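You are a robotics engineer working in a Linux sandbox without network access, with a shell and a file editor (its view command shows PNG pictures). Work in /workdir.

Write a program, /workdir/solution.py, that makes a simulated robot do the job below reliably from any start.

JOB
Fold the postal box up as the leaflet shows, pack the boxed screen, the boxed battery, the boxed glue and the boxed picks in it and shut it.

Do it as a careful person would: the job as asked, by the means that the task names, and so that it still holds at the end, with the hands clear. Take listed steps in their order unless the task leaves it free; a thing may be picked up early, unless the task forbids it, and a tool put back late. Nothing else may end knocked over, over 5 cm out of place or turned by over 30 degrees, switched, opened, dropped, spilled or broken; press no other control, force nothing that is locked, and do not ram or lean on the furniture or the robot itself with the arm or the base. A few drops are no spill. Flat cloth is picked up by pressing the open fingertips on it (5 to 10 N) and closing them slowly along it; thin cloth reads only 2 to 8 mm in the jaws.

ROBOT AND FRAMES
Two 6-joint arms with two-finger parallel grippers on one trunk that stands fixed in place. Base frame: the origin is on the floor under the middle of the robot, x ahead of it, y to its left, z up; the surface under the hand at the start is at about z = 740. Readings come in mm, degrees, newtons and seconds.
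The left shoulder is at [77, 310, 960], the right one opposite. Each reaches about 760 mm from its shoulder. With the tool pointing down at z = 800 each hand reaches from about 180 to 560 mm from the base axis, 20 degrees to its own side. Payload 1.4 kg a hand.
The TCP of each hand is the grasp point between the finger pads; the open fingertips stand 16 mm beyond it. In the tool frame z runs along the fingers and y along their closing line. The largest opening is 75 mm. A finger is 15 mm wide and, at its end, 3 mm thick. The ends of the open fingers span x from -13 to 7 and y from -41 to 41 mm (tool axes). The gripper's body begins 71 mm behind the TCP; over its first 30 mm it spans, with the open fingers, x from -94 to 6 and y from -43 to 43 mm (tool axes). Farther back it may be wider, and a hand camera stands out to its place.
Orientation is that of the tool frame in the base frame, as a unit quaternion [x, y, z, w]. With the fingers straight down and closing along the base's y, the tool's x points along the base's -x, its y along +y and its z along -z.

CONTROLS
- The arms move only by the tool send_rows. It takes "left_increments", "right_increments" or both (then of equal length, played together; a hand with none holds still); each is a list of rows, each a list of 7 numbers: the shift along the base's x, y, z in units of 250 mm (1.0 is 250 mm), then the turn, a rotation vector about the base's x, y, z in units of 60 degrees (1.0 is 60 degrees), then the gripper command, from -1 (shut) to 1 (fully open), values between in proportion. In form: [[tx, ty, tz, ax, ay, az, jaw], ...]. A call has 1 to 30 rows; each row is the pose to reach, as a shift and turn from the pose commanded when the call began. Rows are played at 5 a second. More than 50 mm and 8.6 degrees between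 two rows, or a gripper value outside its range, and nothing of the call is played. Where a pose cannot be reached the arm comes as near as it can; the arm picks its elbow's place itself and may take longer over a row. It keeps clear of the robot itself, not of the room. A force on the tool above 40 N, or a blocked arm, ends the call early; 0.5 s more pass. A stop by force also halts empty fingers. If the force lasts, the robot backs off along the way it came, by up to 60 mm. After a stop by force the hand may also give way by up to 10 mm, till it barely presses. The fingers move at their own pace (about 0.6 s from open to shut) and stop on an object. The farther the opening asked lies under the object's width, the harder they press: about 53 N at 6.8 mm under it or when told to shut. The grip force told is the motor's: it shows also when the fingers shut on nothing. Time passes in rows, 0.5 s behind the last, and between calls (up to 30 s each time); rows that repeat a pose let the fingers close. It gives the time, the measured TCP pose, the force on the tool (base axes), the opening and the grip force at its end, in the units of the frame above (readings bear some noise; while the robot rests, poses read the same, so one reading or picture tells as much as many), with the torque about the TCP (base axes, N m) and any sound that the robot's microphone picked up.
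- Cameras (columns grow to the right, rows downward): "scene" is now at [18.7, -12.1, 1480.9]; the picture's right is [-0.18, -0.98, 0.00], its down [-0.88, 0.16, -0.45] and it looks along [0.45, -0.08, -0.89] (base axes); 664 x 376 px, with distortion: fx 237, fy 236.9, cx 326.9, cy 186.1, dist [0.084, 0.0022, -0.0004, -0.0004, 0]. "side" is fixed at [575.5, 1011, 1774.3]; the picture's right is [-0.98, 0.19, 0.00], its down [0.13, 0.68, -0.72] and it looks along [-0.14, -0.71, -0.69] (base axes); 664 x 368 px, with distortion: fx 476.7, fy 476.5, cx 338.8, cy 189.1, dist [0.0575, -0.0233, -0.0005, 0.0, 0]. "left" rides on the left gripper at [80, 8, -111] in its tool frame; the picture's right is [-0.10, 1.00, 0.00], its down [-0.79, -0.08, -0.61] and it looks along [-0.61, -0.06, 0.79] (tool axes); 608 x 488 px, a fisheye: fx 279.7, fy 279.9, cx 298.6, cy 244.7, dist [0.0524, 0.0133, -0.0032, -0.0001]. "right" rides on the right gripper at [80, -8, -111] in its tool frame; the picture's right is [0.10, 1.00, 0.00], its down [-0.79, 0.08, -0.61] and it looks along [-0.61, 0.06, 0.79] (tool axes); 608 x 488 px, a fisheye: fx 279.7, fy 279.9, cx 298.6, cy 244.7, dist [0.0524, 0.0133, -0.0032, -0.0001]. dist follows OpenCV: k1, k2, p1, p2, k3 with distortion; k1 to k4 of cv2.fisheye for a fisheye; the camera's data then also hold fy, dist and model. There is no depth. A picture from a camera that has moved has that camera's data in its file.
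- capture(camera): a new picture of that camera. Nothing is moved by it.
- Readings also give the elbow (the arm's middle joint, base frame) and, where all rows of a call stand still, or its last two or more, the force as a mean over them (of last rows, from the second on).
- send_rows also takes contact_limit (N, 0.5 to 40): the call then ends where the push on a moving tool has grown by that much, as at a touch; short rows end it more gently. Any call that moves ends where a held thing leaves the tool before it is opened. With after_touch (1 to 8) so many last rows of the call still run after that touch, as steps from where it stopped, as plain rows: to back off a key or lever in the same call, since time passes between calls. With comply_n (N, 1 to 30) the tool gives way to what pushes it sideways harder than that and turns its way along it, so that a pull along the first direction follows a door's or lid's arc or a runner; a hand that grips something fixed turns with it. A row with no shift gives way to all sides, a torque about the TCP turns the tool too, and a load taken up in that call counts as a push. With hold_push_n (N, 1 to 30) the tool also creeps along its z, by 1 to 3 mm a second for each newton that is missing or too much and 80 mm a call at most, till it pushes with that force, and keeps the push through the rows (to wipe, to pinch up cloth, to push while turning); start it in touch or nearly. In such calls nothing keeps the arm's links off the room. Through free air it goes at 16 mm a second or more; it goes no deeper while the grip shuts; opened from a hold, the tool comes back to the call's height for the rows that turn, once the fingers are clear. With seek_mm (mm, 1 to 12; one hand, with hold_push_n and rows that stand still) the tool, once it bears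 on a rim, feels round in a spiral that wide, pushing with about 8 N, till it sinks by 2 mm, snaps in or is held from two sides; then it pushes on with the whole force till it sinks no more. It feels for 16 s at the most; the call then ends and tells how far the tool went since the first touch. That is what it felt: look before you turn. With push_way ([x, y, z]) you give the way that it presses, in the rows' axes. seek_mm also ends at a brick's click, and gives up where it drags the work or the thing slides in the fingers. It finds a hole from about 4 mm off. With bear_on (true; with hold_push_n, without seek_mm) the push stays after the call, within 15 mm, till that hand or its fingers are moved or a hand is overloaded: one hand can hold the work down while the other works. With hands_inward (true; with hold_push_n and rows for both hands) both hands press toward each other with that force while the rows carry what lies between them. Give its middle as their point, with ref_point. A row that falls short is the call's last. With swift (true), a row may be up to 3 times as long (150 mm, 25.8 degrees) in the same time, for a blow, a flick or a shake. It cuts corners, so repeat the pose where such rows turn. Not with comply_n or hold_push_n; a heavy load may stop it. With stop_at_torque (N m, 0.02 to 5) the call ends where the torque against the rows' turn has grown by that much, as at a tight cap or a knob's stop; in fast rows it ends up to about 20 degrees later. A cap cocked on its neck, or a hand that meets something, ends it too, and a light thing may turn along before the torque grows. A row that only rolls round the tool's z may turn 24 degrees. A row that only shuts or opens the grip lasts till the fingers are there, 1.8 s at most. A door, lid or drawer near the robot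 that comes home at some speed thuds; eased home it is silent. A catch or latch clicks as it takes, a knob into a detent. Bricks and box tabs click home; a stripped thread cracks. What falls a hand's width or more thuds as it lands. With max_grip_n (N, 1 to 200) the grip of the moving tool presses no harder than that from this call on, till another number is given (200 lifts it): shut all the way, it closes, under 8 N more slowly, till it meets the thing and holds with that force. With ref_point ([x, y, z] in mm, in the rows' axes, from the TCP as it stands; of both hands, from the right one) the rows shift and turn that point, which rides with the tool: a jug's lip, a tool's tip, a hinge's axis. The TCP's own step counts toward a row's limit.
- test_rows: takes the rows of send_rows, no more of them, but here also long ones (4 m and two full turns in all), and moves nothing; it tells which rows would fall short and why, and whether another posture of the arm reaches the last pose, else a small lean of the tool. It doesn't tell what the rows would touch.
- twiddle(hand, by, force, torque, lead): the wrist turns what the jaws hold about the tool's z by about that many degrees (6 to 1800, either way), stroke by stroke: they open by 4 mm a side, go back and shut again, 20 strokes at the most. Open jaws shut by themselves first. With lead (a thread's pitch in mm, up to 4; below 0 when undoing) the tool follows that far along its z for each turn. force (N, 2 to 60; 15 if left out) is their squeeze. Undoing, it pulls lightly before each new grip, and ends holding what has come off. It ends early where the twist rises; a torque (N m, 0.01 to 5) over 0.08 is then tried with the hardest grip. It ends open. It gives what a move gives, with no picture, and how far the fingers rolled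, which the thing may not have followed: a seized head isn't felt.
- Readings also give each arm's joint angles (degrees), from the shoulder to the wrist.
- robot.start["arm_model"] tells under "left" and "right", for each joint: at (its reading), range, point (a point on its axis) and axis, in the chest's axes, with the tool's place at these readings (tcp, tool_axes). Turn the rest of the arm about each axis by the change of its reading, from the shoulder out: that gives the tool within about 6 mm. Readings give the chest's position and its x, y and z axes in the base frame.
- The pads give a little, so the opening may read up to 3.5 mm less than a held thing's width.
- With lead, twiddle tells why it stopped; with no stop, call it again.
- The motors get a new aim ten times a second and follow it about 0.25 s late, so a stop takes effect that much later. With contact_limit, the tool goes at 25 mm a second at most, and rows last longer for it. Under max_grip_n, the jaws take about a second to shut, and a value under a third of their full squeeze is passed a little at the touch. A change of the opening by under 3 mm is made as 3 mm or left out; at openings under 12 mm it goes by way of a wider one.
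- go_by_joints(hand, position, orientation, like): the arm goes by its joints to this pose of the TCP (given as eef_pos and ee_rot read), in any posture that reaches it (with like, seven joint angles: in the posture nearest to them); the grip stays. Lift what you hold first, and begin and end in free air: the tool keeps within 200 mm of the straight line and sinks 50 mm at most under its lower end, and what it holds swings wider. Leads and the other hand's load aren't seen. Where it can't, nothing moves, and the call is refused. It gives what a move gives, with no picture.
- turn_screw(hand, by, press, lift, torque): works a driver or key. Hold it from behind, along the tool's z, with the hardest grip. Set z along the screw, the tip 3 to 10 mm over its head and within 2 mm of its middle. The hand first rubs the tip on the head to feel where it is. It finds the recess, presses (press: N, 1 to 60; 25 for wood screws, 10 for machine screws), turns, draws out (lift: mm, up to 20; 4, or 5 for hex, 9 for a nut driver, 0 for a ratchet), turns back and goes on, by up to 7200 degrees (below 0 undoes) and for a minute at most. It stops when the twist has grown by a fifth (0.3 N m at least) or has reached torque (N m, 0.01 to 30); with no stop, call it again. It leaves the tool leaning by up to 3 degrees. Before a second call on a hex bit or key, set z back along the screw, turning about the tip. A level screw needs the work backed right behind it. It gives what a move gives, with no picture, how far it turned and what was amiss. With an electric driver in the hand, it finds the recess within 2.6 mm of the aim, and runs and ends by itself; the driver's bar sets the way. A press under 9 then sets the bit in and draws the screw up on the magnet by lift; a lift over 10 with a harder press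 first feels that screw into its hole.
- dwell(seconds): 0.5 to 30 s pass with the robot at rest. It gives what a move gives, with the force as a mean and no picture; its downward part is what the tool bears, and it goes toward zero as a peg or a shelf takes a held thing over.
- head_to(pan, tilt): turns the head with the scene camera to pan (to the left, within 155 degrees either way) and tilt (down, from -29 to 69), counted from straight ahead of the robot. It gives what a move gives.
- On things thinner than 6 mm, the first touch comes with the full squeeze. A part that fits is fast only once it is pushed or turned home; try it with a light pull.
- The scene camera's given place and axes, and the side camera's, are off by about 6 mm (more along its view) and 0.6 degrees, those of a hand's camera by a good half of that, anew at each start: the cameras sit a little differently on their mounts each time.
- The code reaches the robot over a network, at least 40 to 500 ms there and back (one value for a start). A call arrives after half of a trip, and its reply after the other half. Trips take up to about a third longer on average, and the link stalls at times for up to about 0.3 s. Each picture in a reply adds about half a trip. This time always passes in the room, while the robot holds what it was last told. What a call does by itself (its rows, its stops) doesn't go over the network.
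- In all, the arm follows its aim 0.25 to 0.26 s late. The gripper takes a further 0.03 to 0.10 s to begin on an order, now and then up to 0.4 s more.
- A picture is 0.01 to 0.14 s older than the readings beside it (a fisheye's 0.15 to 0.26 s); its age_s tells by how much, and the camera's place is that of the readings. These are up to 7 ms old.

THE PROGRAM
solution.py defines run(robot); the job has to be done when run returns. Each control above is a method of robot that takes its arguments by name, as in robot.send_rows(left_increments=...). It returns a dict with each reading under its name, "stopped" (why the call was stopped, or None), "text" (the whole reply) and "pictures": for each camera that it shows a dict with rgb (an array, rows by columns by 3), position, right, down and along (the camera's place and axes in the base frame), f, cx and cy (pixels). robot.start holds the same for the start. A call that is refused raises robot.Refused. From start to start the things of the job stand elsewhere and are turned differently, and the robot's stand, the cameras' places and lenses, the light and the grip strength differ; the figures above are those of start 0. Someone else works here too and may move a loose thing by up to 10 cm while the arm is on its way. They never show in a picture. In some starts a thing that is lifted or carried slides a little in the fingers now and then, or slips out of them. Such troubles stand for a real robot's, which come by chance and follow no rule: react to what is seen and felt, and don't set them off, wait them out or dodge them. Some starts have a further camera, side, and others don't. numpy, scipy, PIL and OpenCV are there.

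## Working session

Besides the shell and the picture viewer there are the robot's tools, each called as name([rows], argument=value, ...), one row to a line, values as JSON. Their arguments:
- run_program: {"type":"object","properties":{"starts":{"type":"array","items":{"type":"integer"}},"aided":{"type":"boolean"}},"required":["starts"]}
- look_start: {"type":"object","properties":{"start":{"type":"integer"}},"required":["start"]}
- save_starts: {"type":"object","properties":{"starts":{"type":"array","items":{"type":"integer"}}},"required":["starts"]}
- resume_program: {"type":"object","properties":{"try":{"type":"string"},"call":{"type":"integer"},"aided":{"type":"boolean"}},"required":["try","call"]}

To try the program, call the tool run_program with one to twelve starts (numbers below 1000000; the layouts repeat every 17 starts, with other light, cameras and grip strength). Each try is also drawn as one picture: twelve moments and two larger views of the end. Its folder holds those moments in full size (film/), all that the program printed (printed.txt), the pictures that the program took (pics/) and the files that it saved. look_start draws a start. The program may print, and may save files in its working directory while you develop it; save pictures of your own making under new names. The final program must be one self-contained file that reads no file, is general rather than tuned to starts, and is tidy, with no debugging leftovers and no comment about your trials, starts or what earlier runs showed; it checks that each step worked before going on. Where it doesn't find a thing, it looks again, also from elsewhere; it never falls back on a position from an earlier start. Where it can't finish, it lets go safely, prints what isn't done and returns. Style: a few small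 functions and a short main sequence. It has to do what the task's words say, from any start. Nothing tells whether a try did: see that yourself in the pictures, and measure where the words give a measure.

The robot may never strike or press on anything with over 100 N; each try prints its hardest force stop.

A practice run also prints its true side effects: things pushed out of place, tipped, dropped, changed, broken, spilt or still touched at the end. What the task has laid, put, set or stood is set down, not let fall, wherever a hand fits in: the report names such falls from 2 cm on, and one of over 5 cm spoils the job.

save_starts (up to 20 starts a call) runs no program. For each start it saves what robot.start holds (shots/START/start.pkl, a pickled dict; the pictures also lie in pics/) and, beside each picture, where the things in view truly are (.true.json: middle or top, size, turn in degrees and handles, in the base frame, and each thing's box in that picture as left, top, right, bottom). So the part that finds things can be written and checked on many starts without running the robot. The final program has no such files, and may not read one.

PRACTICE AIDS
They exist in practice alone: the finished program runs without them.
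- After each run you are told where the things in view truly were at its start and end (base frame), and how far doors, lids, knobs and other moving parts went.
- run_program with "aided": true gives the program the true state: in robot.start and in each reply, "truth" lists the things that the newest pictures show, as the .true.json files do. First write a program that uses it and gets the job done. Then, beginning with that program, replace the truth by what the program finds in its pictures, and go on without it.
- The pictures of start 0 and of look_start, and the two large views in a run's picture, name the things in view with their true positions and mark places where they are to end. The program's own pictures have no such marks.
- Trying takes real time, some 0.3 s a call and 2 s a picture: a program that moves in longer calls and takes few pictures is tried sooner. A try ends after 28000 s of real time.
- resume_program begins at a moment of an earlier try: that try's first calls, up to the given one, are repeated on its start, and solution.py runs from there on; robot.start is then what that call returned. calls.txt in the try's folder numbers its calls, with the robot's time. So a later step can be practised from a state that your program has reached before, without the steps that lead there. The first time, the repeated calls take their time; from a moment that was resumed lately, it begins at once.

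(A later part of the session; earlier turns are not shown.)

```bash
cd /workdir; ls; ls dev; wc -l dev/p_*.py
```

```text
dev
pics
runs
shots
solution.py
start0
PARTS
base0.py
build.py
cam0.py
d_dev.py
devbot.py
e1.py
e10.py
e11.py
e12.py
e13.py
e14.py
e15.py
e16.py
e17.py
e18.py
e2.py
e3.py
e4.py
e5.py
e6.py
e7.py
e8.py
e9.py
errm.py
errm2.py
errm3.py
fit0.py
kin0.py
kp0.py
lg
lib.py
mont.py
off.py
p_arm.py
p_blank.py
p_box.py
p_job.py
p_kin.py
p_see.py
reach0.py
t1.py
t2.py
t3.py
tips0.py
vw.py
  221 dev/p_arm.py
  181 dev/p_blank.py
  133 dev/p_box.py
  213 dev/p_job.py
   98 dev/p_kin.py
   36 dev/p_see.py
  882 total
```

```bash
cd /workdir/dev; cat p_kin.py p_arm.py
```

```text
import collections
import copy
import functools

import numpy as np
import cv2
from scipy.optimize import least_squares
from scipy.spatial.transform import Rotation

# ---------------------------------------------------------------- geometry

X, Y, Z = np.eye(3)
DOWN = np.diag([-1.0, 1.0, -1.0])
HANDS = ('left', 'right')


def vec(*a):
    return np.array(a, float)


def unit(v):
    return v / np.linalg.norm(v)


def sin(a):
    return np.sin(np.radians(a))


def cos(a):
    return np.cos(np.radians(a))


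def angle(y, x):
    return np.degrees(np.arctan2(y, x))


def wrap(a):
    return (a + 180) % 360 - 180


def rot(v):
    """Rotation matrix of a rotation vector in degrees."""
    return cv2.Rodrigues(np.radians(np.asarray(v, float)))[0]


def rotvec(R):
    return Rotation.from_matrix(R).as_rotvec(degrees=True)


class Chain:
    """Forward and inverse kinematics of one arm, from the robot's own arm model."""
    JOINTS = [0, 1, 3, 4, 5, 6]
    HOME = vec(0, 0, 90, 90, 90, 0)

    def __init__(self, start, hand):
        m = start['arm_model'][hand]
        C, o = np.array(start['chest axes']).T, np.array(start['chest position'])
        self.at = np.array(m['at'])[self.JOINTS]
        self.limits = np.array(m['range'])[self.JOINTS]
        self.points = np.array(m['point'])[self.JOINTS] @ C.T + o
        self.axes = np.array([unit(C @ m['axis'][j]) for j in self.JOINTS])
        self.tcp = C @ m['tcp'] + o
        self.tool = rot(rotvec(C @ np.array(m['tool_axes']).T))
        self.tcp, self.tool, self.points, self.axes = self.forward(self.HOME)
        self.at = self.HOME

    def forward(self, q):
        R, t, points, axes = np.eye(3), np.zeros(3), [], []
        for a, c, d in zip(self.axes, self.points, q - self.at):
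            points.append(R @ c + t)
            axes.append(R @ a)
            Q = rot(a * d)
            t, R = t + R @ (c - Q @ c), R @ Q
        return R @ self.tcp + t, R @ self.tool, np.array(points), np.array(axes)

    def inverse(self, p, R):
        """Joint angles of the elbow-up posture, or None out of reach."""
        base, shoulder, elbow, wrist, bend = self.points[:5]
        knot = vec(wrist[0], wrist[1], bend[2])
        w = p + R @ self.tool.T @ (knot - self.tcp) - base
        azimuth = angle(w[1], w[0])
        R = rot(-Z * azimuth) @ R
        pitch = angle(-R[2, 2], R[0, 2])
        side = np.degrees(np.arcsin(np.clip(R[1, 2], -1, 1)))
        rest = (rot(Y * (pitch - 90)) @ rot(X * side) @ DOWN).T @ R
        link = wrist[2] - bend[2]
        r = np.hypot(w[0], w[1]) - link * cos(pitch) - (shoulder - base)[0]
        z = w[2] + link * sin(pitch) - (shoulder - base)[2]
        upper, fore = (elbow - shoulder)[2], np.hypot(*(wrist - elbow)[[0, 2]])
        c = (r * r + z * z - upper ** 2 - fore ** 2) / (2 * upper * fore)
        if abs(c) > 0.985:
            return None
        knee = np.degrees(np.arccos(c))
        lift = angle(r, z) - angle(fore * sin(knee), upper + fore * c)
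        knee += angle(*(wrist - elbow)[[2, 0]])
        signs = np.sign([self.axes[0, 2], 1, 1, 1, self.axes[4, 0], -self.axes[5, 2]])
        turn = vec(azimuth, lift, knee - 90, pitch - lift - knee, side, angle(rest[1, 0], rest[0, 0]))
        return self.HOME + signs * turn


# ---------------------------------------------------------------- the arms

TIP = vec(0, 0, 16)
WRIST = vec(-44, 0, -166.3)


class Halt(Exception):
    """The job can't go on."""


class Arm:
    """One arm. Its poses are those of the fingertips, with the arm's estimated errors taken out."""
    # joint zeros (6), give under the arm's weight (4), camera shift (3) and turn (3), base shift (3) and tilt (2)
    PRIOR = np.r_[np.zeros(6), 0.05, 0.05, 0.5, 0.5, np.zeros(11)]
    SPREAD = np.r_[[2.0] * 6, 0.02, 0.02, 0.15, 0.15, [3.0] * 3, [0.35] * 3, [6.0] * 3, 1, 1]
    STIFFNESS = vec(200, 320, 250, 15, 15, 10)

    def __init__(self, start, hand):
        self.hand, self.side = hand, 1 if hand == 'left' else -1
        self.chain = Chain(start, hand)
        self.errors = self.PRIOR.copy()
        self.opening = 75.0
        self.read(start)
        self.aim = self.motors

    def read(self, reply):
        h = self.hand
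        self.motors = np.array(reply[h + '_eef_pos']), Rotation.from_quat(reply[h + '_ee_rot']).as_matrix()
        self.joints = np.array(reply[h + '_joint angles'])[Chain.JOINTS]
        self.force = np.array(reply[h + '_contact_force'])
        self.width = reply[h + '_width']

    def weight_torques(self, q):
        p, R, points, axes = self.chain.forward(q)
        wrist = p + R @ WRIST
        masses = [(1, (points[1] + points[2]) / 2, 1.4), (2, (points[2] + points[3]) / 2, 1.0),
                  (3, (points[3] + wrist) / 2, 0.45), (4, wrist + 20 * R[:, 2], 0.4), (5, wrist + 80 * R[:, 2], 0.7)]
        lever = [sum(m * (c - points[j]) for k, c, m in masses if k >= j) for j in range(6)]
        return (np.cross(lever, -0.00981 * Z) * axes).sum(1)

    def joint_errors(self, q, errors):
        return errors[:6] + np.r_[0, errors[6:10], 0] * self.weight_torques(q)

    def mounting(self, errors):
        """How the arm's base truly stands: a turn and a shift."""
        T, base = rot([errors[19], errors[20], 0]), self.chain.points[0]
        return T, base - T @ base + errors[16:19]

    def true_pose(self, motors, q, errors=None):
        errors = self.errors if errors is None else errors
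        p0, R0 = self.chain.forward(q)[:2]
        p1, R1 = self.chain.forward(q + self.joint_errors(q, errors))[:2]
        R, (T, t) = R1 @ R0.T @ motors[1], self.mounting(errors)
        return T @ (motors[0] + p1 - p0 + R @ TIP) + t, T @ R

    @property
    def pose(self):
        return self.true_pose(self.motors, self.joints)

    @property
    def goal(self):
        """The pose last asked for."""
        q = self.chain.inverse(*self.aim)
        return self.true_pose(self.aim, self.joints if q is None else q)

    def joints_for(self, p, R):
        T, t = self.mounting(self.errors)
        q = self.chain.inverse(T.T @ (p - R @ TIP - t), T.T @ R)
        return None if q is None else q - self.joint_errors(q, self.errors)

    def margin(self, p, R):
        """Degrees that the pose leaves to the nearest joint limit; negative if out of reach."""
        q = self.joints_for(p, R)
        return -99.0 if q is None else np.minimum(q - self.chain.limits[:, 0], self.chain.limits[:, 1] - q).min()

    def motor_pose(self, p, R):
        if self.margin(p, R) < 0.3:
            raise Halt(f'the {self.hand} hand cannot reach {np.round(p)}')
        return self.chain.forward(self.joints_for(p, R))[:2]

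    def pressing(self, p, R, force, at=None):
        """The pose to ask for so that the soft joints press with a force at a pose."""
        at = p if at is None else at
        q = self.chain.inverse(*self.motor_pose(p, R))
        points, axes = self.chain.forward(q)[2:]
        give = np.degrees(1 / self.STIFFNESS) + np.r_[0, self.errors[6:10], 0]
        q = q + give * (np.cross((at - points) / 1000, force) * axes).sum(1)
        return self.true_pose(self.chain.forward(q)[:2], q)

    def rows(self, poses):
        rows, (p0, R0) = [], self.aim
        for p, R, opening in poses:
            p, R = self.motor_pose(p, R)
            rows.append([float(v) for v in np.r_[(p - p0) / 250, rotvec(R @ R0.T) / 60, opening / 37.5 - 1]])
        return rows


def blend(a, b, t):
    return a[0] + (b[0] - a[0]) * t, rot(rotvec(b[1] @ a[1].T) * t) @ a[1]


class Rig:
    """Both arms and the cameras."""

    def __init__(self, robot):
        self.robot = robot
        self.left, self.right = self.arms = [Arm(robot.start, h) for h in HANDS]
        self.scene_errors = np.zeros(6)

    def take(self, reply):
        for arm in self.arms:
            arm.read(reply)
        return reply

    def move(self, ways, step=35.0, rest=0, **options):
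        """Lead each arm in ways through its list of (place, turn[, opening]); return why it stopped early, if so."""
        tracks = {arm: [] for arm in ways}
        at = {arm: arm.goal for arm in ways}
        for k in range(max(map(len, ways.values()))):
            to = {arm: way[min(k, len(way) - 1)] for arm, way in ways.items()}
            turns = {a: np.linalg.norm(rotvec(to[a][1] @ at[a][1].T)) for a in ways}
            n = max(max(np.linalg.norm(to[a][0] - at[a][0]) / step, turns[a] / min(7.5, step)) for a in ways)
            n = max(1, int(np.ceil(n)))
            for arm in ways:
                was = arm.opening
                arm.opening = to[arm][2] if len(to[arm]) > 2 else was
                tracks[arm] += [(*blend(at[arm], to[arm], i / n), was + (arm.opening - was) * i / n)
                                for i in range(1, n + 1)]
            at = to
        tracks = {arm: t + t[-1:] * rest for arm, t in tracks.items()}
        total = len(tracks[next(iter(ways))])
        size = int(np.ceil(total / np.ceil(total / 30)))
        for k in range(0, total, size):
            stopped = self.play({arm: t[k:k + size] for arm, t in tracks.items()}, options)
            if stopped:
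                return stopped
        return None

    def play(self, tracks, options):
        rows = {arm.hand + '_increments': arm.rows(t) for arm, t in tracks.items()}
        reply = self.take(self.robot.send_rows(**rows, **options))
        short = any('out of reach' in key for key in reply)
        for arm in self.arms:
            if reply['stopped'] or short:
                arm.aim = arm.motors
            elif arm in tracks:
                arm.aim = arm.motor_pose(*tracks[arm][-1][:2])
        if short:
            raise Halt('an arm is in the way of the robot itself')
        return reply['stopped']

    def settle(self, arm, p, R, within=1.0, tries=3):
        """Bring the hand to a pose in free air, making up for what its joints' friction leaves."""
        self.move({arm: [(p, R)]})
        for _ in range(tries):
            miss = p - arm.pose[0]
            if np.linalg.norm(miss) < within:
                break
            self.move({arm: [(arm.goal[0] + 0.8 * miss, R)]})

    def look(self, arm=None):
        name = arm.hand if arm else 'scene'
        return View(self.robot.capture(camera=name)['pictures'][name], self, arm)


# ---------------------------------------------------------------- the cameras

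class View:
    """A picture with its camera's place."""

    def __init__(self, picture, rig, arm):
        self.data, self.rgb, self.arm = picture, picture['rgb'], arm
        self.given = np.array(picture['position']), np.array([picture[k] for k in ('right', 'down', 'along')]).T
        if arm:
            self.motors, self.joints, self.width = arm.motors, arm.joints, arm.width
        self.place, self.axes = self.camera(arm.errors if arm else rig.scene_errors)

    def camera(self, errors):
        place, axes = self.given
        if not self.arm:
            return place + errors[:3], rot(errors[3:]) @ axes
        p0, R0 = self.motors
        p, R = self.arm.true_pose(self.motors, self.joints, errors)
        return p + R @ (R0.T @ (place - p0) - TIP + errors[10:13]), R @ rot(errors[13:16]) @ R0.T @ axes

    def project(self, points, camera=None):
        place, axes = camera or (self.place, self.axes)
        x, y, z = np.moveaxis((points - place) @ axes, -1, 0)
        c, k = self.data, self.data['dist']
        if c['model'] == 'fisheye':
            r = np.hypot(x, y) + 1e-9
            t = np.arctan2(r, z)
            s = t * np.polyval([k[3], k[2], k[1], k[0], 1], t * t) / r
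            u, v = x * s, y * s
        else:
            x, y = x / z, y / z
            r2 = x * x + y * y
            s = np.polyval([k[4], k[1], k[0], 1], r2)
            u = x * s + 2 * k[2] * x * y + k[3] * (r2 + 2 * x * x)
            v = y * s + 2 * k[3] * x * y + k[2] * (r2 + 2 * y * y)
        return np.stack([c['cx'] + c['f'] * u, c['cy'] + c['fy'] * v], -1)

    def blue(self):
        """The blue channel, in which card stands out most, with the robot's dark hands blanked out."""
        rgb = self.rgb.astype(np.float32)
        blue = cv2.GaussianBlur(rgb[..., 2], (0, 0), 0.7)
        light = cv2.GaussianBlur(rgb.max(2), (0, 0), 1.5)
        dark = cv2.morphologyEx((light < 0.42 * np.percentile(light, 90)).astype(np.uint8), cv2.MORPH_OPEN, np.ones((7, 7)))
        blue[cv2.dilate(dark, np.ones((9, 9))) > 0] = np.nan
        return blue

    def sample(self, image, points):
        uv = self.project(points).astype(np.float32)
        return cv2.remap(image, uv[..., 0], uv[..., 1], cv2.INTER_LINEAR)

    def from_above(self, x, y, z):
        """The picture laid onto the level plane z, with rows along x and columns along y."""
        return self.sample(self.rgb, np.stack(np.broadcast_arrays(x[:, None], y[None], z), -1)).astype(np.float32)
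```

```bash
cd /workdir/dev; cat p_box.py p_see.py p_job.py
```

```text
# ---------------------------------------------------------------- the box

def panels():
    """Each panel's parent, its outward way, its crease's distance from the floor's middle and its outline, lying flat."""
    whole = lambda half: [(-u, v) for u, v in half[::-1]] + half
    found = {'floor': (None, None, 0, whole([(101.3, -81.3), (101.3, 81.3)])),
             'front': ('floor', -Y, 81.3, whole([(101, -81.3), (101, -129)])),
             'top': ('front', -Y, 129, whole([(99.2, -129), (99, -136)])),
             'inner': ('top', -Y, 136, whole([(99, -136), (96, -182.5)])),
             'back': ('floor', Y, 81.3, whole([(101, 81.3), (101, 130)])),
             'lid': ('back', Y, 130, whole([(97, 130), (97, 283)])),
             'flap': ('lid', Y, 283, whole([(93.6, 283), (81.3, 324)]))}
    for s, name in ((-1, 'near '), (1, 'far ')):
        own = lambda shape: [(s * u, v) for u, v in shape]
        found[name + 'side'] = 'floor', s * X, 101.3, own([(101.3, -79), (150, -79), (150, 78), (101.3, 78)])
        found[name + 'front ear'] = name + 'side', -Y, 79, own([(103, -79), (103, -138), (138, -138), (147.7, -119), (148.2, -79)])
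        found[name + 'back ear'] = name + 'side', Y, 78, own([(103, 78), (103, 134), (138.4, 134), (148.2, 115.5), (148.2, 78)])
        found[name + 'wing'] = 'lid', s * X, 97, own([(97, 135.5), (110, 140), (120.7, 150.2), (130, 164.5), (138.1, 182), (138.1, 262), (97, 277.5)])
    return found


def borders(shape):
    """Starts, ends and outward normals of a convex outline's sides."""
    a = np.c_[shape, np.full(len(shape), CARD / 2)]
    b = np.roll(a, -1, 0)
    n = np.cross(b - a, Z) / np.linalg.norm(b - a, axis=1)[:, None]
    return a, b, n * np.sign(((a - a.mean(0)) * n).sum(1))[:, None]


def rim(name, step=5.0):
    """Points along a flat panel's outline, their outward normals, and whether they lie on a cut edge."""
    points, normals = [], []
    for a, b, n in zip(*BORDERS[name]):
        length = np.linalg.norm(b - a)
        for d in np.arange(3, length - 2.9, step):
            points.append(a + (b - a) * d / length)
            normals.append(n)
    points, normals = np.array(points), np.array(normals)
    joined = [other for other in PANELS if PANELS[other][0] == name or other == PANELS[name][0]]
    return points, normals, ~np.any([covers(other, points + normals) for other in joined], 0)


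def covers(name, points):
    a, _, n = BORDERS[name]
    return (points @ n.T <= (a * n).sum(1)).all(1)


PANELS = panels()
BORDERS = {name: borders(PANELS[name][3]) for name in PANELS}
RIMS = {name: rim(name) for name in PANELS}


class Box:
    """Where the box lies and how it is folded. Its frame has u away from the robot, v toward the lid and z up."""

    def __init__(self, spot):
        self.side = 1 if abs(spot[2]) > 90 else -1
        self.origin = vec(spot[0], spot[1], TABLE)
        self.axes = rot(Z * (spot[2] + 90 * (1 + self.side))) * [1, -self.side, 1]
        self.angles = dict.fromkeys(PANELS, 0.0)

    def at(self, p):
        return self.origin + np.asarray(p, float) @ self.axes.T

    def pose(self, p, R):
        """A hand's pose in the box's frame as one in the base frame."""
        return self.at(p), self.axes @ R * [1, -self.side, 1]

    def local(self, p):
        return (p - self.origin) @ self.axes

    @property
    def turn(self):
        return angle(self.axes[1, 0], self.axes[0, 0])

    def folding(self, name):
        """Turn and shift that take a panel from the flat blank to its place in the box's frame."""
        parent, out, distance, _ = PANELS[name]
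        if not parent:
            return np.eye(3), np.zeros(3)
        R, t = self.folding(parent)
        Q, crease = rot(np.cross(out, Z) * self.angles[name]), out * distance + Z * CARD / 2
        return R @ Q, t + R @ (crease - Q @ crease)

    def on(self, name, p):
        R, t = self.folding(name)
        return np.asarray(p, float) @ R.T + t

    def changed(self, shift=(0, 0, 0), turn=(0, 0, 0), angles=()):
        other = copy.copy(self)
        other.origin, other.axes = self.origin + shift, rot(turn) @ self.axes
        other.angles = {**self.angles, **dict(angles)}
        return other

    def nearest_card(self, eye, points):
        """How far short of each point the line of sight meets card; very negative if it never does."""
        depth = np.full(len(points), -1e6)
        for name in PANELS:
            R, t = self.folding(name)
            e, p = (eye - t) @ R, (points - t) @ R
            s = (CARD / 2 - e[2]) / (p[:, 2] - e[2] + 1e-9)
            hit = covers(name, e + s[:, None] * (p - e)) & (s > 0)
            depth[hit] = np.maximum(depth, (1 - s) * np.linalg.norm(p - e, axis=1))[hit]
        return depth

    def edges(self, eye, names=PANELS):
        """Where a bright face is seen to end: per panel, the flat points, the ways across and the ways along."""
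        eye, found = self.local(eye), {}
        for name in names:
            (R, t), (points, normals, cut) = self.folding(name), RIMS[name]
            rays = (eye - t) @ R - points
            rays /= np.linalg.norm(rays, axis=1)[:, None]
            facing = np.sign(rays[:, 2:]) * Z
            face = points + facing * CARD / 2
            probes = np.vstack([face - 2 * normals, face + 3 * normals, face + 9 * normals]) @ R.T + t
            inside, close, farther = self.nearest_card(eye, probes).reshape(3, -1)
            brown = cut & ((rays * normals).sum(1) > 0.3) & (close < -2)
            on_table = (np.maximum(close, farther) < -1e5) & (np.abs(rays[:, 2]) > 0.2)
            seen = (brown | on_table) & (inside < 1)
            if seen.any():
                found[name] = np.stack([face, np.where(brown[:, None], -facing, normals), np.cross(normals, Z)])[:, seen]
        return found

    def placed(self, edges):
        """Edges in the base frame."""
        parts = [np.empty((3, 0, 3))]
        for name, flat in edges.items():
            R, t = self.folding(name)
            parts.append(flat @ R.T + [[t], [0 * t], [0 * t]])
        points, across, along = np.concatenate(parts, 1) @ self.axes.T
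        return self.origin + points, across, along


# ---------------------------------------------------------------- seeing the box

def register(view, box, loose=(), reaches=(12, 7, 4, 3)):
    """Fit the box's pose and its loose creases to a picture; return the box and the share of its edges that fit."""
    spread = np.r_[8, 8, 1.2, 0.3, 0.3, 3, [12] * len(loose)]
    moved = lambda x: box.changed(x[:3], x[3:6], {name: box.angles[name] + a for name, a in zip(loose, x[6:])})
    x = np.zeros(len(spread))
    for reach in reaches:
        edges = moved(x).edges(view.place)
        ok, uv, n = find_edges(view, *moved(x).placed(edges), reach)
        if ok.sum() < 20:
            return box, 0.0
        miss = lambda x: ((view.project(moved(x).placed(edges)[0][ok]) - uv) * n).sum(1)
        soft = lambda d, scale: np.sign(d) * scale * np.sqrt(np.log1p((d / scale) ** 2))
        x = least_squares(lambda x: np.r_[soft(miss(x), reach / 4) * 0.3, x / spread], x, x_scale=spread, max_nfev=6).x
    in_sight = np.isfinite(edge_profiles(view, *moved(x).placed(edges), 1)[2]).all(1)
    return moved(x), (np.abs(miss(x)) < 1.5).sum() / max(in_sight.sum(), 40)


def measure(view, box, name, low, high, step=2.0):
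    """The angle of one crease at which the edges that it carries show best, and how well they show."""
    carried = {name}
    for other in PANELS:
        if PANELS[other][0] in carried:
            carried.add(other)
    angles, scores = np.arange(low, high + 0.1, step), []
    for a in angles:
        bent = box.changed(angles={name: a})
        edges = bent.edges(view.place, sorted(carried))
        drop = edge_profiles(view, *bent.placed(edges), 1)[2] if edges else np.empty((0, 1))
        drop = drop[np.isfinite(drop).all(1)].max(1)
        scores.append(np.clip(drop / 0.1, 0, 1).sum() / (len(drop) + 8))
    scores = cv2.GaussianBlur(np.array(scores)[None], (3, 1), 0.5)[0]
    return angles[scores.argmax()], scores.max()


# ---------------------------------------------------------------- working on the box

Step = collections.namedtuple('Step', 'p R opening force at', defaults=(0.0, None, None))
SIDES = {'far ': 1, 'near ': -1}


def low_corner(R):
    """From the middle of the fingertips to their lowest corner."""
    return R[:, 0] * np.interp(R[2, 0], (-0.1, 0.1), (6, -5))


class Job:
    """The two arms at the box: one works on the side of its front wall, the other on the side of its lid."""

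    def __init__(self, rig, spot):
        self.rig, self.box = rig, Box(spot)
        self.front, self.back = rig.arms[::self.box.side]
        self.front.end, self.back.end = -1, 1

    def way(self, arm, steps):
        """Steps in the box's frame as poses to ask for, with the give under each step's force made up for."""
        way = []
        for s in steps:
            p, R = self.box.pose(s.p, s.R)
            if s.force is not None:
                p, R = arm.pressing(p, R, self.box.axes @ s.force, None if s.at is None else self.box.at(s.at))
            way.append((p, R, s.opening))
        return way

    def go(self, arm, *steps, **options):
        stopped = self.rig.move({arm: self.way(arm, steps)}, **options)
        if stopped:
            raise Halt(f'the {arm.hand} hand was stopped: {stopped}')

    def tip(self, arm):
        return self.box.local(arm.pose[0])

    def travel(self, arm, to, height=110, **options):
        """Up from where the hand is, across and down to a step."""
        p, R = arm.pose
        p, R = self.box.local(p), self.box.axes.T @ R * [1, -self.box.side, 1]
        self.go(arm, Step(vec(p[0], p[1], max(p[2], height)), R, arm.opening),
                to._replace(p=vec(to.p[0], to.p[1], max(to.p[2], height))), to, **options)

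    def clear(self, arm):
        self.travel(arm, Step(vec(20, 270 * arm.end, 150), tool(0)))

    def hold(self, arm, u, v, force=25):
        """Press the box's floor onto the table, leaning away from the other hand."""
        p, R = vec(u, v, CARD), tool(0, 35, -90 * arm.end)
        self.travel(arm, Step(p + 20 * Z, R))
        self.go(arm, Step(p, R), Step(p, R, 0, -Z * force), step=8, rest=1)
        arm.held = Step(p, R)

    def release(self, arm):
        self.go(arm, arm.held, arm.held._replace(p=arm.held.p + 20 * Z), step=8)
        self.clear(arm)

    def look(self, arm, v=None, **ranges):
        """Find the box anew from above, and the angles of the named creases within their ranges."""
        self.travel(arm, Step(vec(-10, 60 * arm.end if v is None else v, 190), tool(0), 75), rest=2)
        view, box = self.rig.look(arm), self.box
        box = register(view, box)[0]
        for name, (low, high) in ranges.items():
            box.angles[name] = measure(view, box, name, low, high)[0]
        loose = [name for name in PANELS if box.angles[name] or name in ranges]
        box, share = register(view, box, loose, (5, 3, 3))
        self.box = self.box.changed((box.origin - self.box.origin) * [1, 1, 0], Z * (box.turn - self.box.turn), box.angles)
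        report(self, view, box, share)

    def pinch_up(self, arm, pivot, out, reach, R, rolls):
        """Raise a flat panel: one finger stands at pivot, the other grips the panel's edge, and the hand rolls."""
        def step(roll, span, opening, force=None):
            T = rot(np.cross(out, Z) * roll)
            return Step(pivot + T @ (out * span / 2 - low_corner(R)), T @ R, opening, force, pivot if roll >= 0 else None)

        span = reach + 5
        landed = step(-3, span, span)
        self.travel(arm, landed._replace(p=landed.p + 20 * Z))
        for roll, grip in rolls:
            self.go(arm, landed, step(-3, span, span, -22 * Z), step=8)
            self.go(arm, step(-3, span, 0, -22 * Z), rest=5, max_grip_n=grip)
            width = arm.width
            slide = out * (span - width) / 2
            pivot = pivot + slide
            self.go(arm, *[step(a, width, width - 8, -24 * Z) for a in (0, roll / 2, roll)], step=8)
            note(self, arm, f'roll {roll} w {width:.1f}')
            self.go(arm, *[step(a, span, span, -12 * Z) for a in (roll, roll, roll / 2, 0)], step=8)
            landed = step(-3, span, span)
        self.go(arm, landed, landed._replace(p=landed.p + 20 * Z), step=8)

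    def push_over(self, arm, name, v, R, last):
        """Fold a side wall past upright with the inner face of one open finger."""
        out = PANELS[name][1]
        R = rot(np.cross(out, Z) * -8) @ R

        def step(a, pushing=True, off=0):
            along, up = out * cos(a) + Z * sin(a), Z * cos(a) - out * sin(a)
            p = out * 101.3 + Y * v + Z * CARD / 2 - up * CARD / 2
            p = p + (along * 38 if a > 90 else along * 48.7 - Z * 11) + out * off
            p[2] = max(p[2], 1.5)
            force = up * np.interp(a, (60, 100), (4.2, 5.3)) - along * np.interp(a, (45, 70), (5, 0))
            middle = p - low_corner(R) - R[:, 1] * np.sign(R[:, 1] @ out) * 37.5
            return Step(middle, R, 75, force if pushing else None, p)

        first = self.box.angles[name]
        self.travel(arm, step(first, False, 8), 70)
        self.go(arm, step(first, False), *map(step, np.linspace(first, last, 24)), step=8, rest=2)
        note(self, arm, 'pushed')
        back = [step(a, False) for a in np.linspace(last, 55, 6)]
        self.go(arm, *back, back[-1]._replace(p=back[-1].p + 50 * Z), step=12)

    def raise_side(self, which):
        arm, name, out = self.front, which + 'side', SIDES[which] * X
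        R = tool(90, 19 + 9 * out[0], 90)
        self.pinch_up(arm, out * 92.3 + vec(0, -45, CARD), out, 57.7, R, ((19, 14), (33, 10)))
        self.look(arm, **{name: (0, 40)})
        self.clear(arm)
        self.hold(self.back, -10 - 20 * out[0], 55)
        self.push_over(arm, name, -45, R, 133)
        self.release(self.back)
        self.box.angles[name] = 76
        self.look(arm, **{name: (50, 100)})

    def turn_ear(self, arm, side, ear):
        """Take an ear by its faces from above and turn it inward, well past its place."""
        name, wall, s = side + ear, side + 'side', SIDES[side]

        def step(a, opening, turned=None, upright=87):
            p = self.box.changed(angles={name: a, wall: upright}).on(name, (s * 125, arm.end * (PANELS[name][2] + 46), 1.5))
            return Step(p, tool(arm.end * s * ((a if turned is None else turned) - 90)), opening)

        first = self.box.angles[name]
        start = first if s > 0 else max(first, 25)
        self.travel(arm, step(first, 44, start, self.box.angles[wall]), 80)
        self.go(arm, step(start, 12), step=6)
        self.go(arm, step(start, 0), rest=2, max_grip_n=15)
        note(self, arm, 'gripped')
        for part in ((start, 90), (90, 160)):
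            self.go(arm, *[step(a, 0) for a in np.linspace(*part, 8)], step=10, rest=2)
            note(self, arm, f'turned {part[1]}')
        back = step(88, 24, upright=80)
        self.go(arm, *[step(a, 0) for a in np.linspace(160, 95, 6)], back, back, back._replace(p=back.p + 50 * Z))

    def fold_ears(self, arm, other, which):
        self.clear(arm)
        self.hold(other, -15, 60 * other.end)
        for side in SIDES:
            self.turn_ear(arm, side, which)
            self.box.angles[side + which] = 85
        self.clear(arm)
        self.release(other)
        self.look(arm, **{side + which: (0, 120) for side in SIDES})

    def roll_front(self, u=-15):
        """Raise the front wall and fold its top and the inner wall over with one finger while the other backs it."""
        arm = self.front

        def step(front, over, under, force):
            top = min(over * 0.53, 90)
            p = self.box.changed(angles=dict(front=front, top=top, inner=over - top)).on('inner', (u, -166, -under))
            lean = np.interp(over, (60, 100, 140), (45, 22, 0))
            R, opening = tool(0, lean, 90), 60 if over < 100 else (p[1] + 82.8) / cos(lean) + np.interp(over, (100, 140), (15, 0))
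            return Step(p - R[:, 1] * opening / 2, R, opening, force)

        first = self.box.angles['front']
        start = step(first, 5, 14, None)
        self.travel(arm, start._replace(p=start.p - 40 * Y), 70)
        raising = [step(a, 16, np.interp(a, (45, 70), (6, 2)), 3 * vec(0, sin(a + 16), cos(a + 16))) for a in np.linspace(first, 90, 8)]
        self.go(arm, start, *raising, step=10, rest=2)
        note(self, arm, 'raised')
        for total in ((25, 35, 45, 55), (60, 70, 80), (90, 100), (110, 120), (130, 140), (150, 160), (170, 175)):
            down = [step(np.interp(a, (25, 50, 80), (92, 95, 88)), a, np.interp(a, (40, 90), (2, 0)),
                         vec(0, np.interp(a, (50, 70, 115, 165), (3.5, 0, 0, 5)), -7 * sin(a))) for a in total]
            self.go(arm, *down, step=6, rest=2, max_grip_n=30)
            note(self, arm, f'down {total[-1]}')
        self.go(arm, down[-1]._replace(opening=0), step=6, rest=4)
        note(self, arm, 'squeezed')
        self.go(arm, down[-1]._replace(opening=0, p=down[-1].p - 3 * Z, force=vec(0, 3, -15)), step=4, rest=2)
        note(self, arm, 'pushed')
        self.go(arm, down[-1]._replace(opening=40, force=None), rest=3)
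        note(self, arm, 'opened')

    def scoop(self, arm, panel, u, edge, crease, bends, last):
        """Slide one open finger under a raised edge and lift it until the wall at the floor stands at an angle."""
        R, inward = tool(0, 50, -90 * arm.end), -arm.end * Y
        up = R[:, 1] * np.sign(R[2, 1])

        def step(a, gap=0.0):
            bent = self.box.changed(angles={crease: a, **bends})
            slope = a + sum(bends.values())
            p = bent.on(panel, (u, edge - 12 * arm.end, -np.interp(slope, (10, 40), (6, 0)) - gap))
            arc = unit(p - vec(u, 81.3 * arm.end, 0))
            force = np.cross(arc, X) * arm.end * -0.27 / np.linalg.norm(p[1:] - [81.3 * arm.end, 0]) * 1000
            force = force - arc * np.interp(slope, (30, 60), (1.5, 0))
            return Step(vec(p[0], p[1], max(p[2], 1.2)) + up * 30, R, 60, None if gap else force)

        start = Step(vec(u, edge + 14 * arm.end, 1.2) + up * 30, R, 60)
        self.travel(arm, start._replace(p=start.p + 15 * Z), 90)
        self.go(arm, start, start._replace(p=start.p + 26 * inward, force=1.5 * inward - Z), step=5, rest=1)
        note(self, arm, 'under')
        for part in ((-5, 20), (20, 50), (50, last)):
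            self.go(arm, *map(step, np.linspace(*part, 8)), step=10, rest=2)
            note(self, arm, f'lifted {part[1]}')
        back = [step(a, 3) for a in np.linspace(last, 35, 6)]
        self.go(arm, *back, back[-1]._replace(p=back[-1].p - 50 * inward), step=15)

    def lift_front(self):
        arm = self.front
        self.pinch_up(arm, vec(0, -121, CARD), -Y, 61.5, tool(0, 20, 0), ((30, 14), (36, 10)))
        self.look(arm, top=(0, 40))
```

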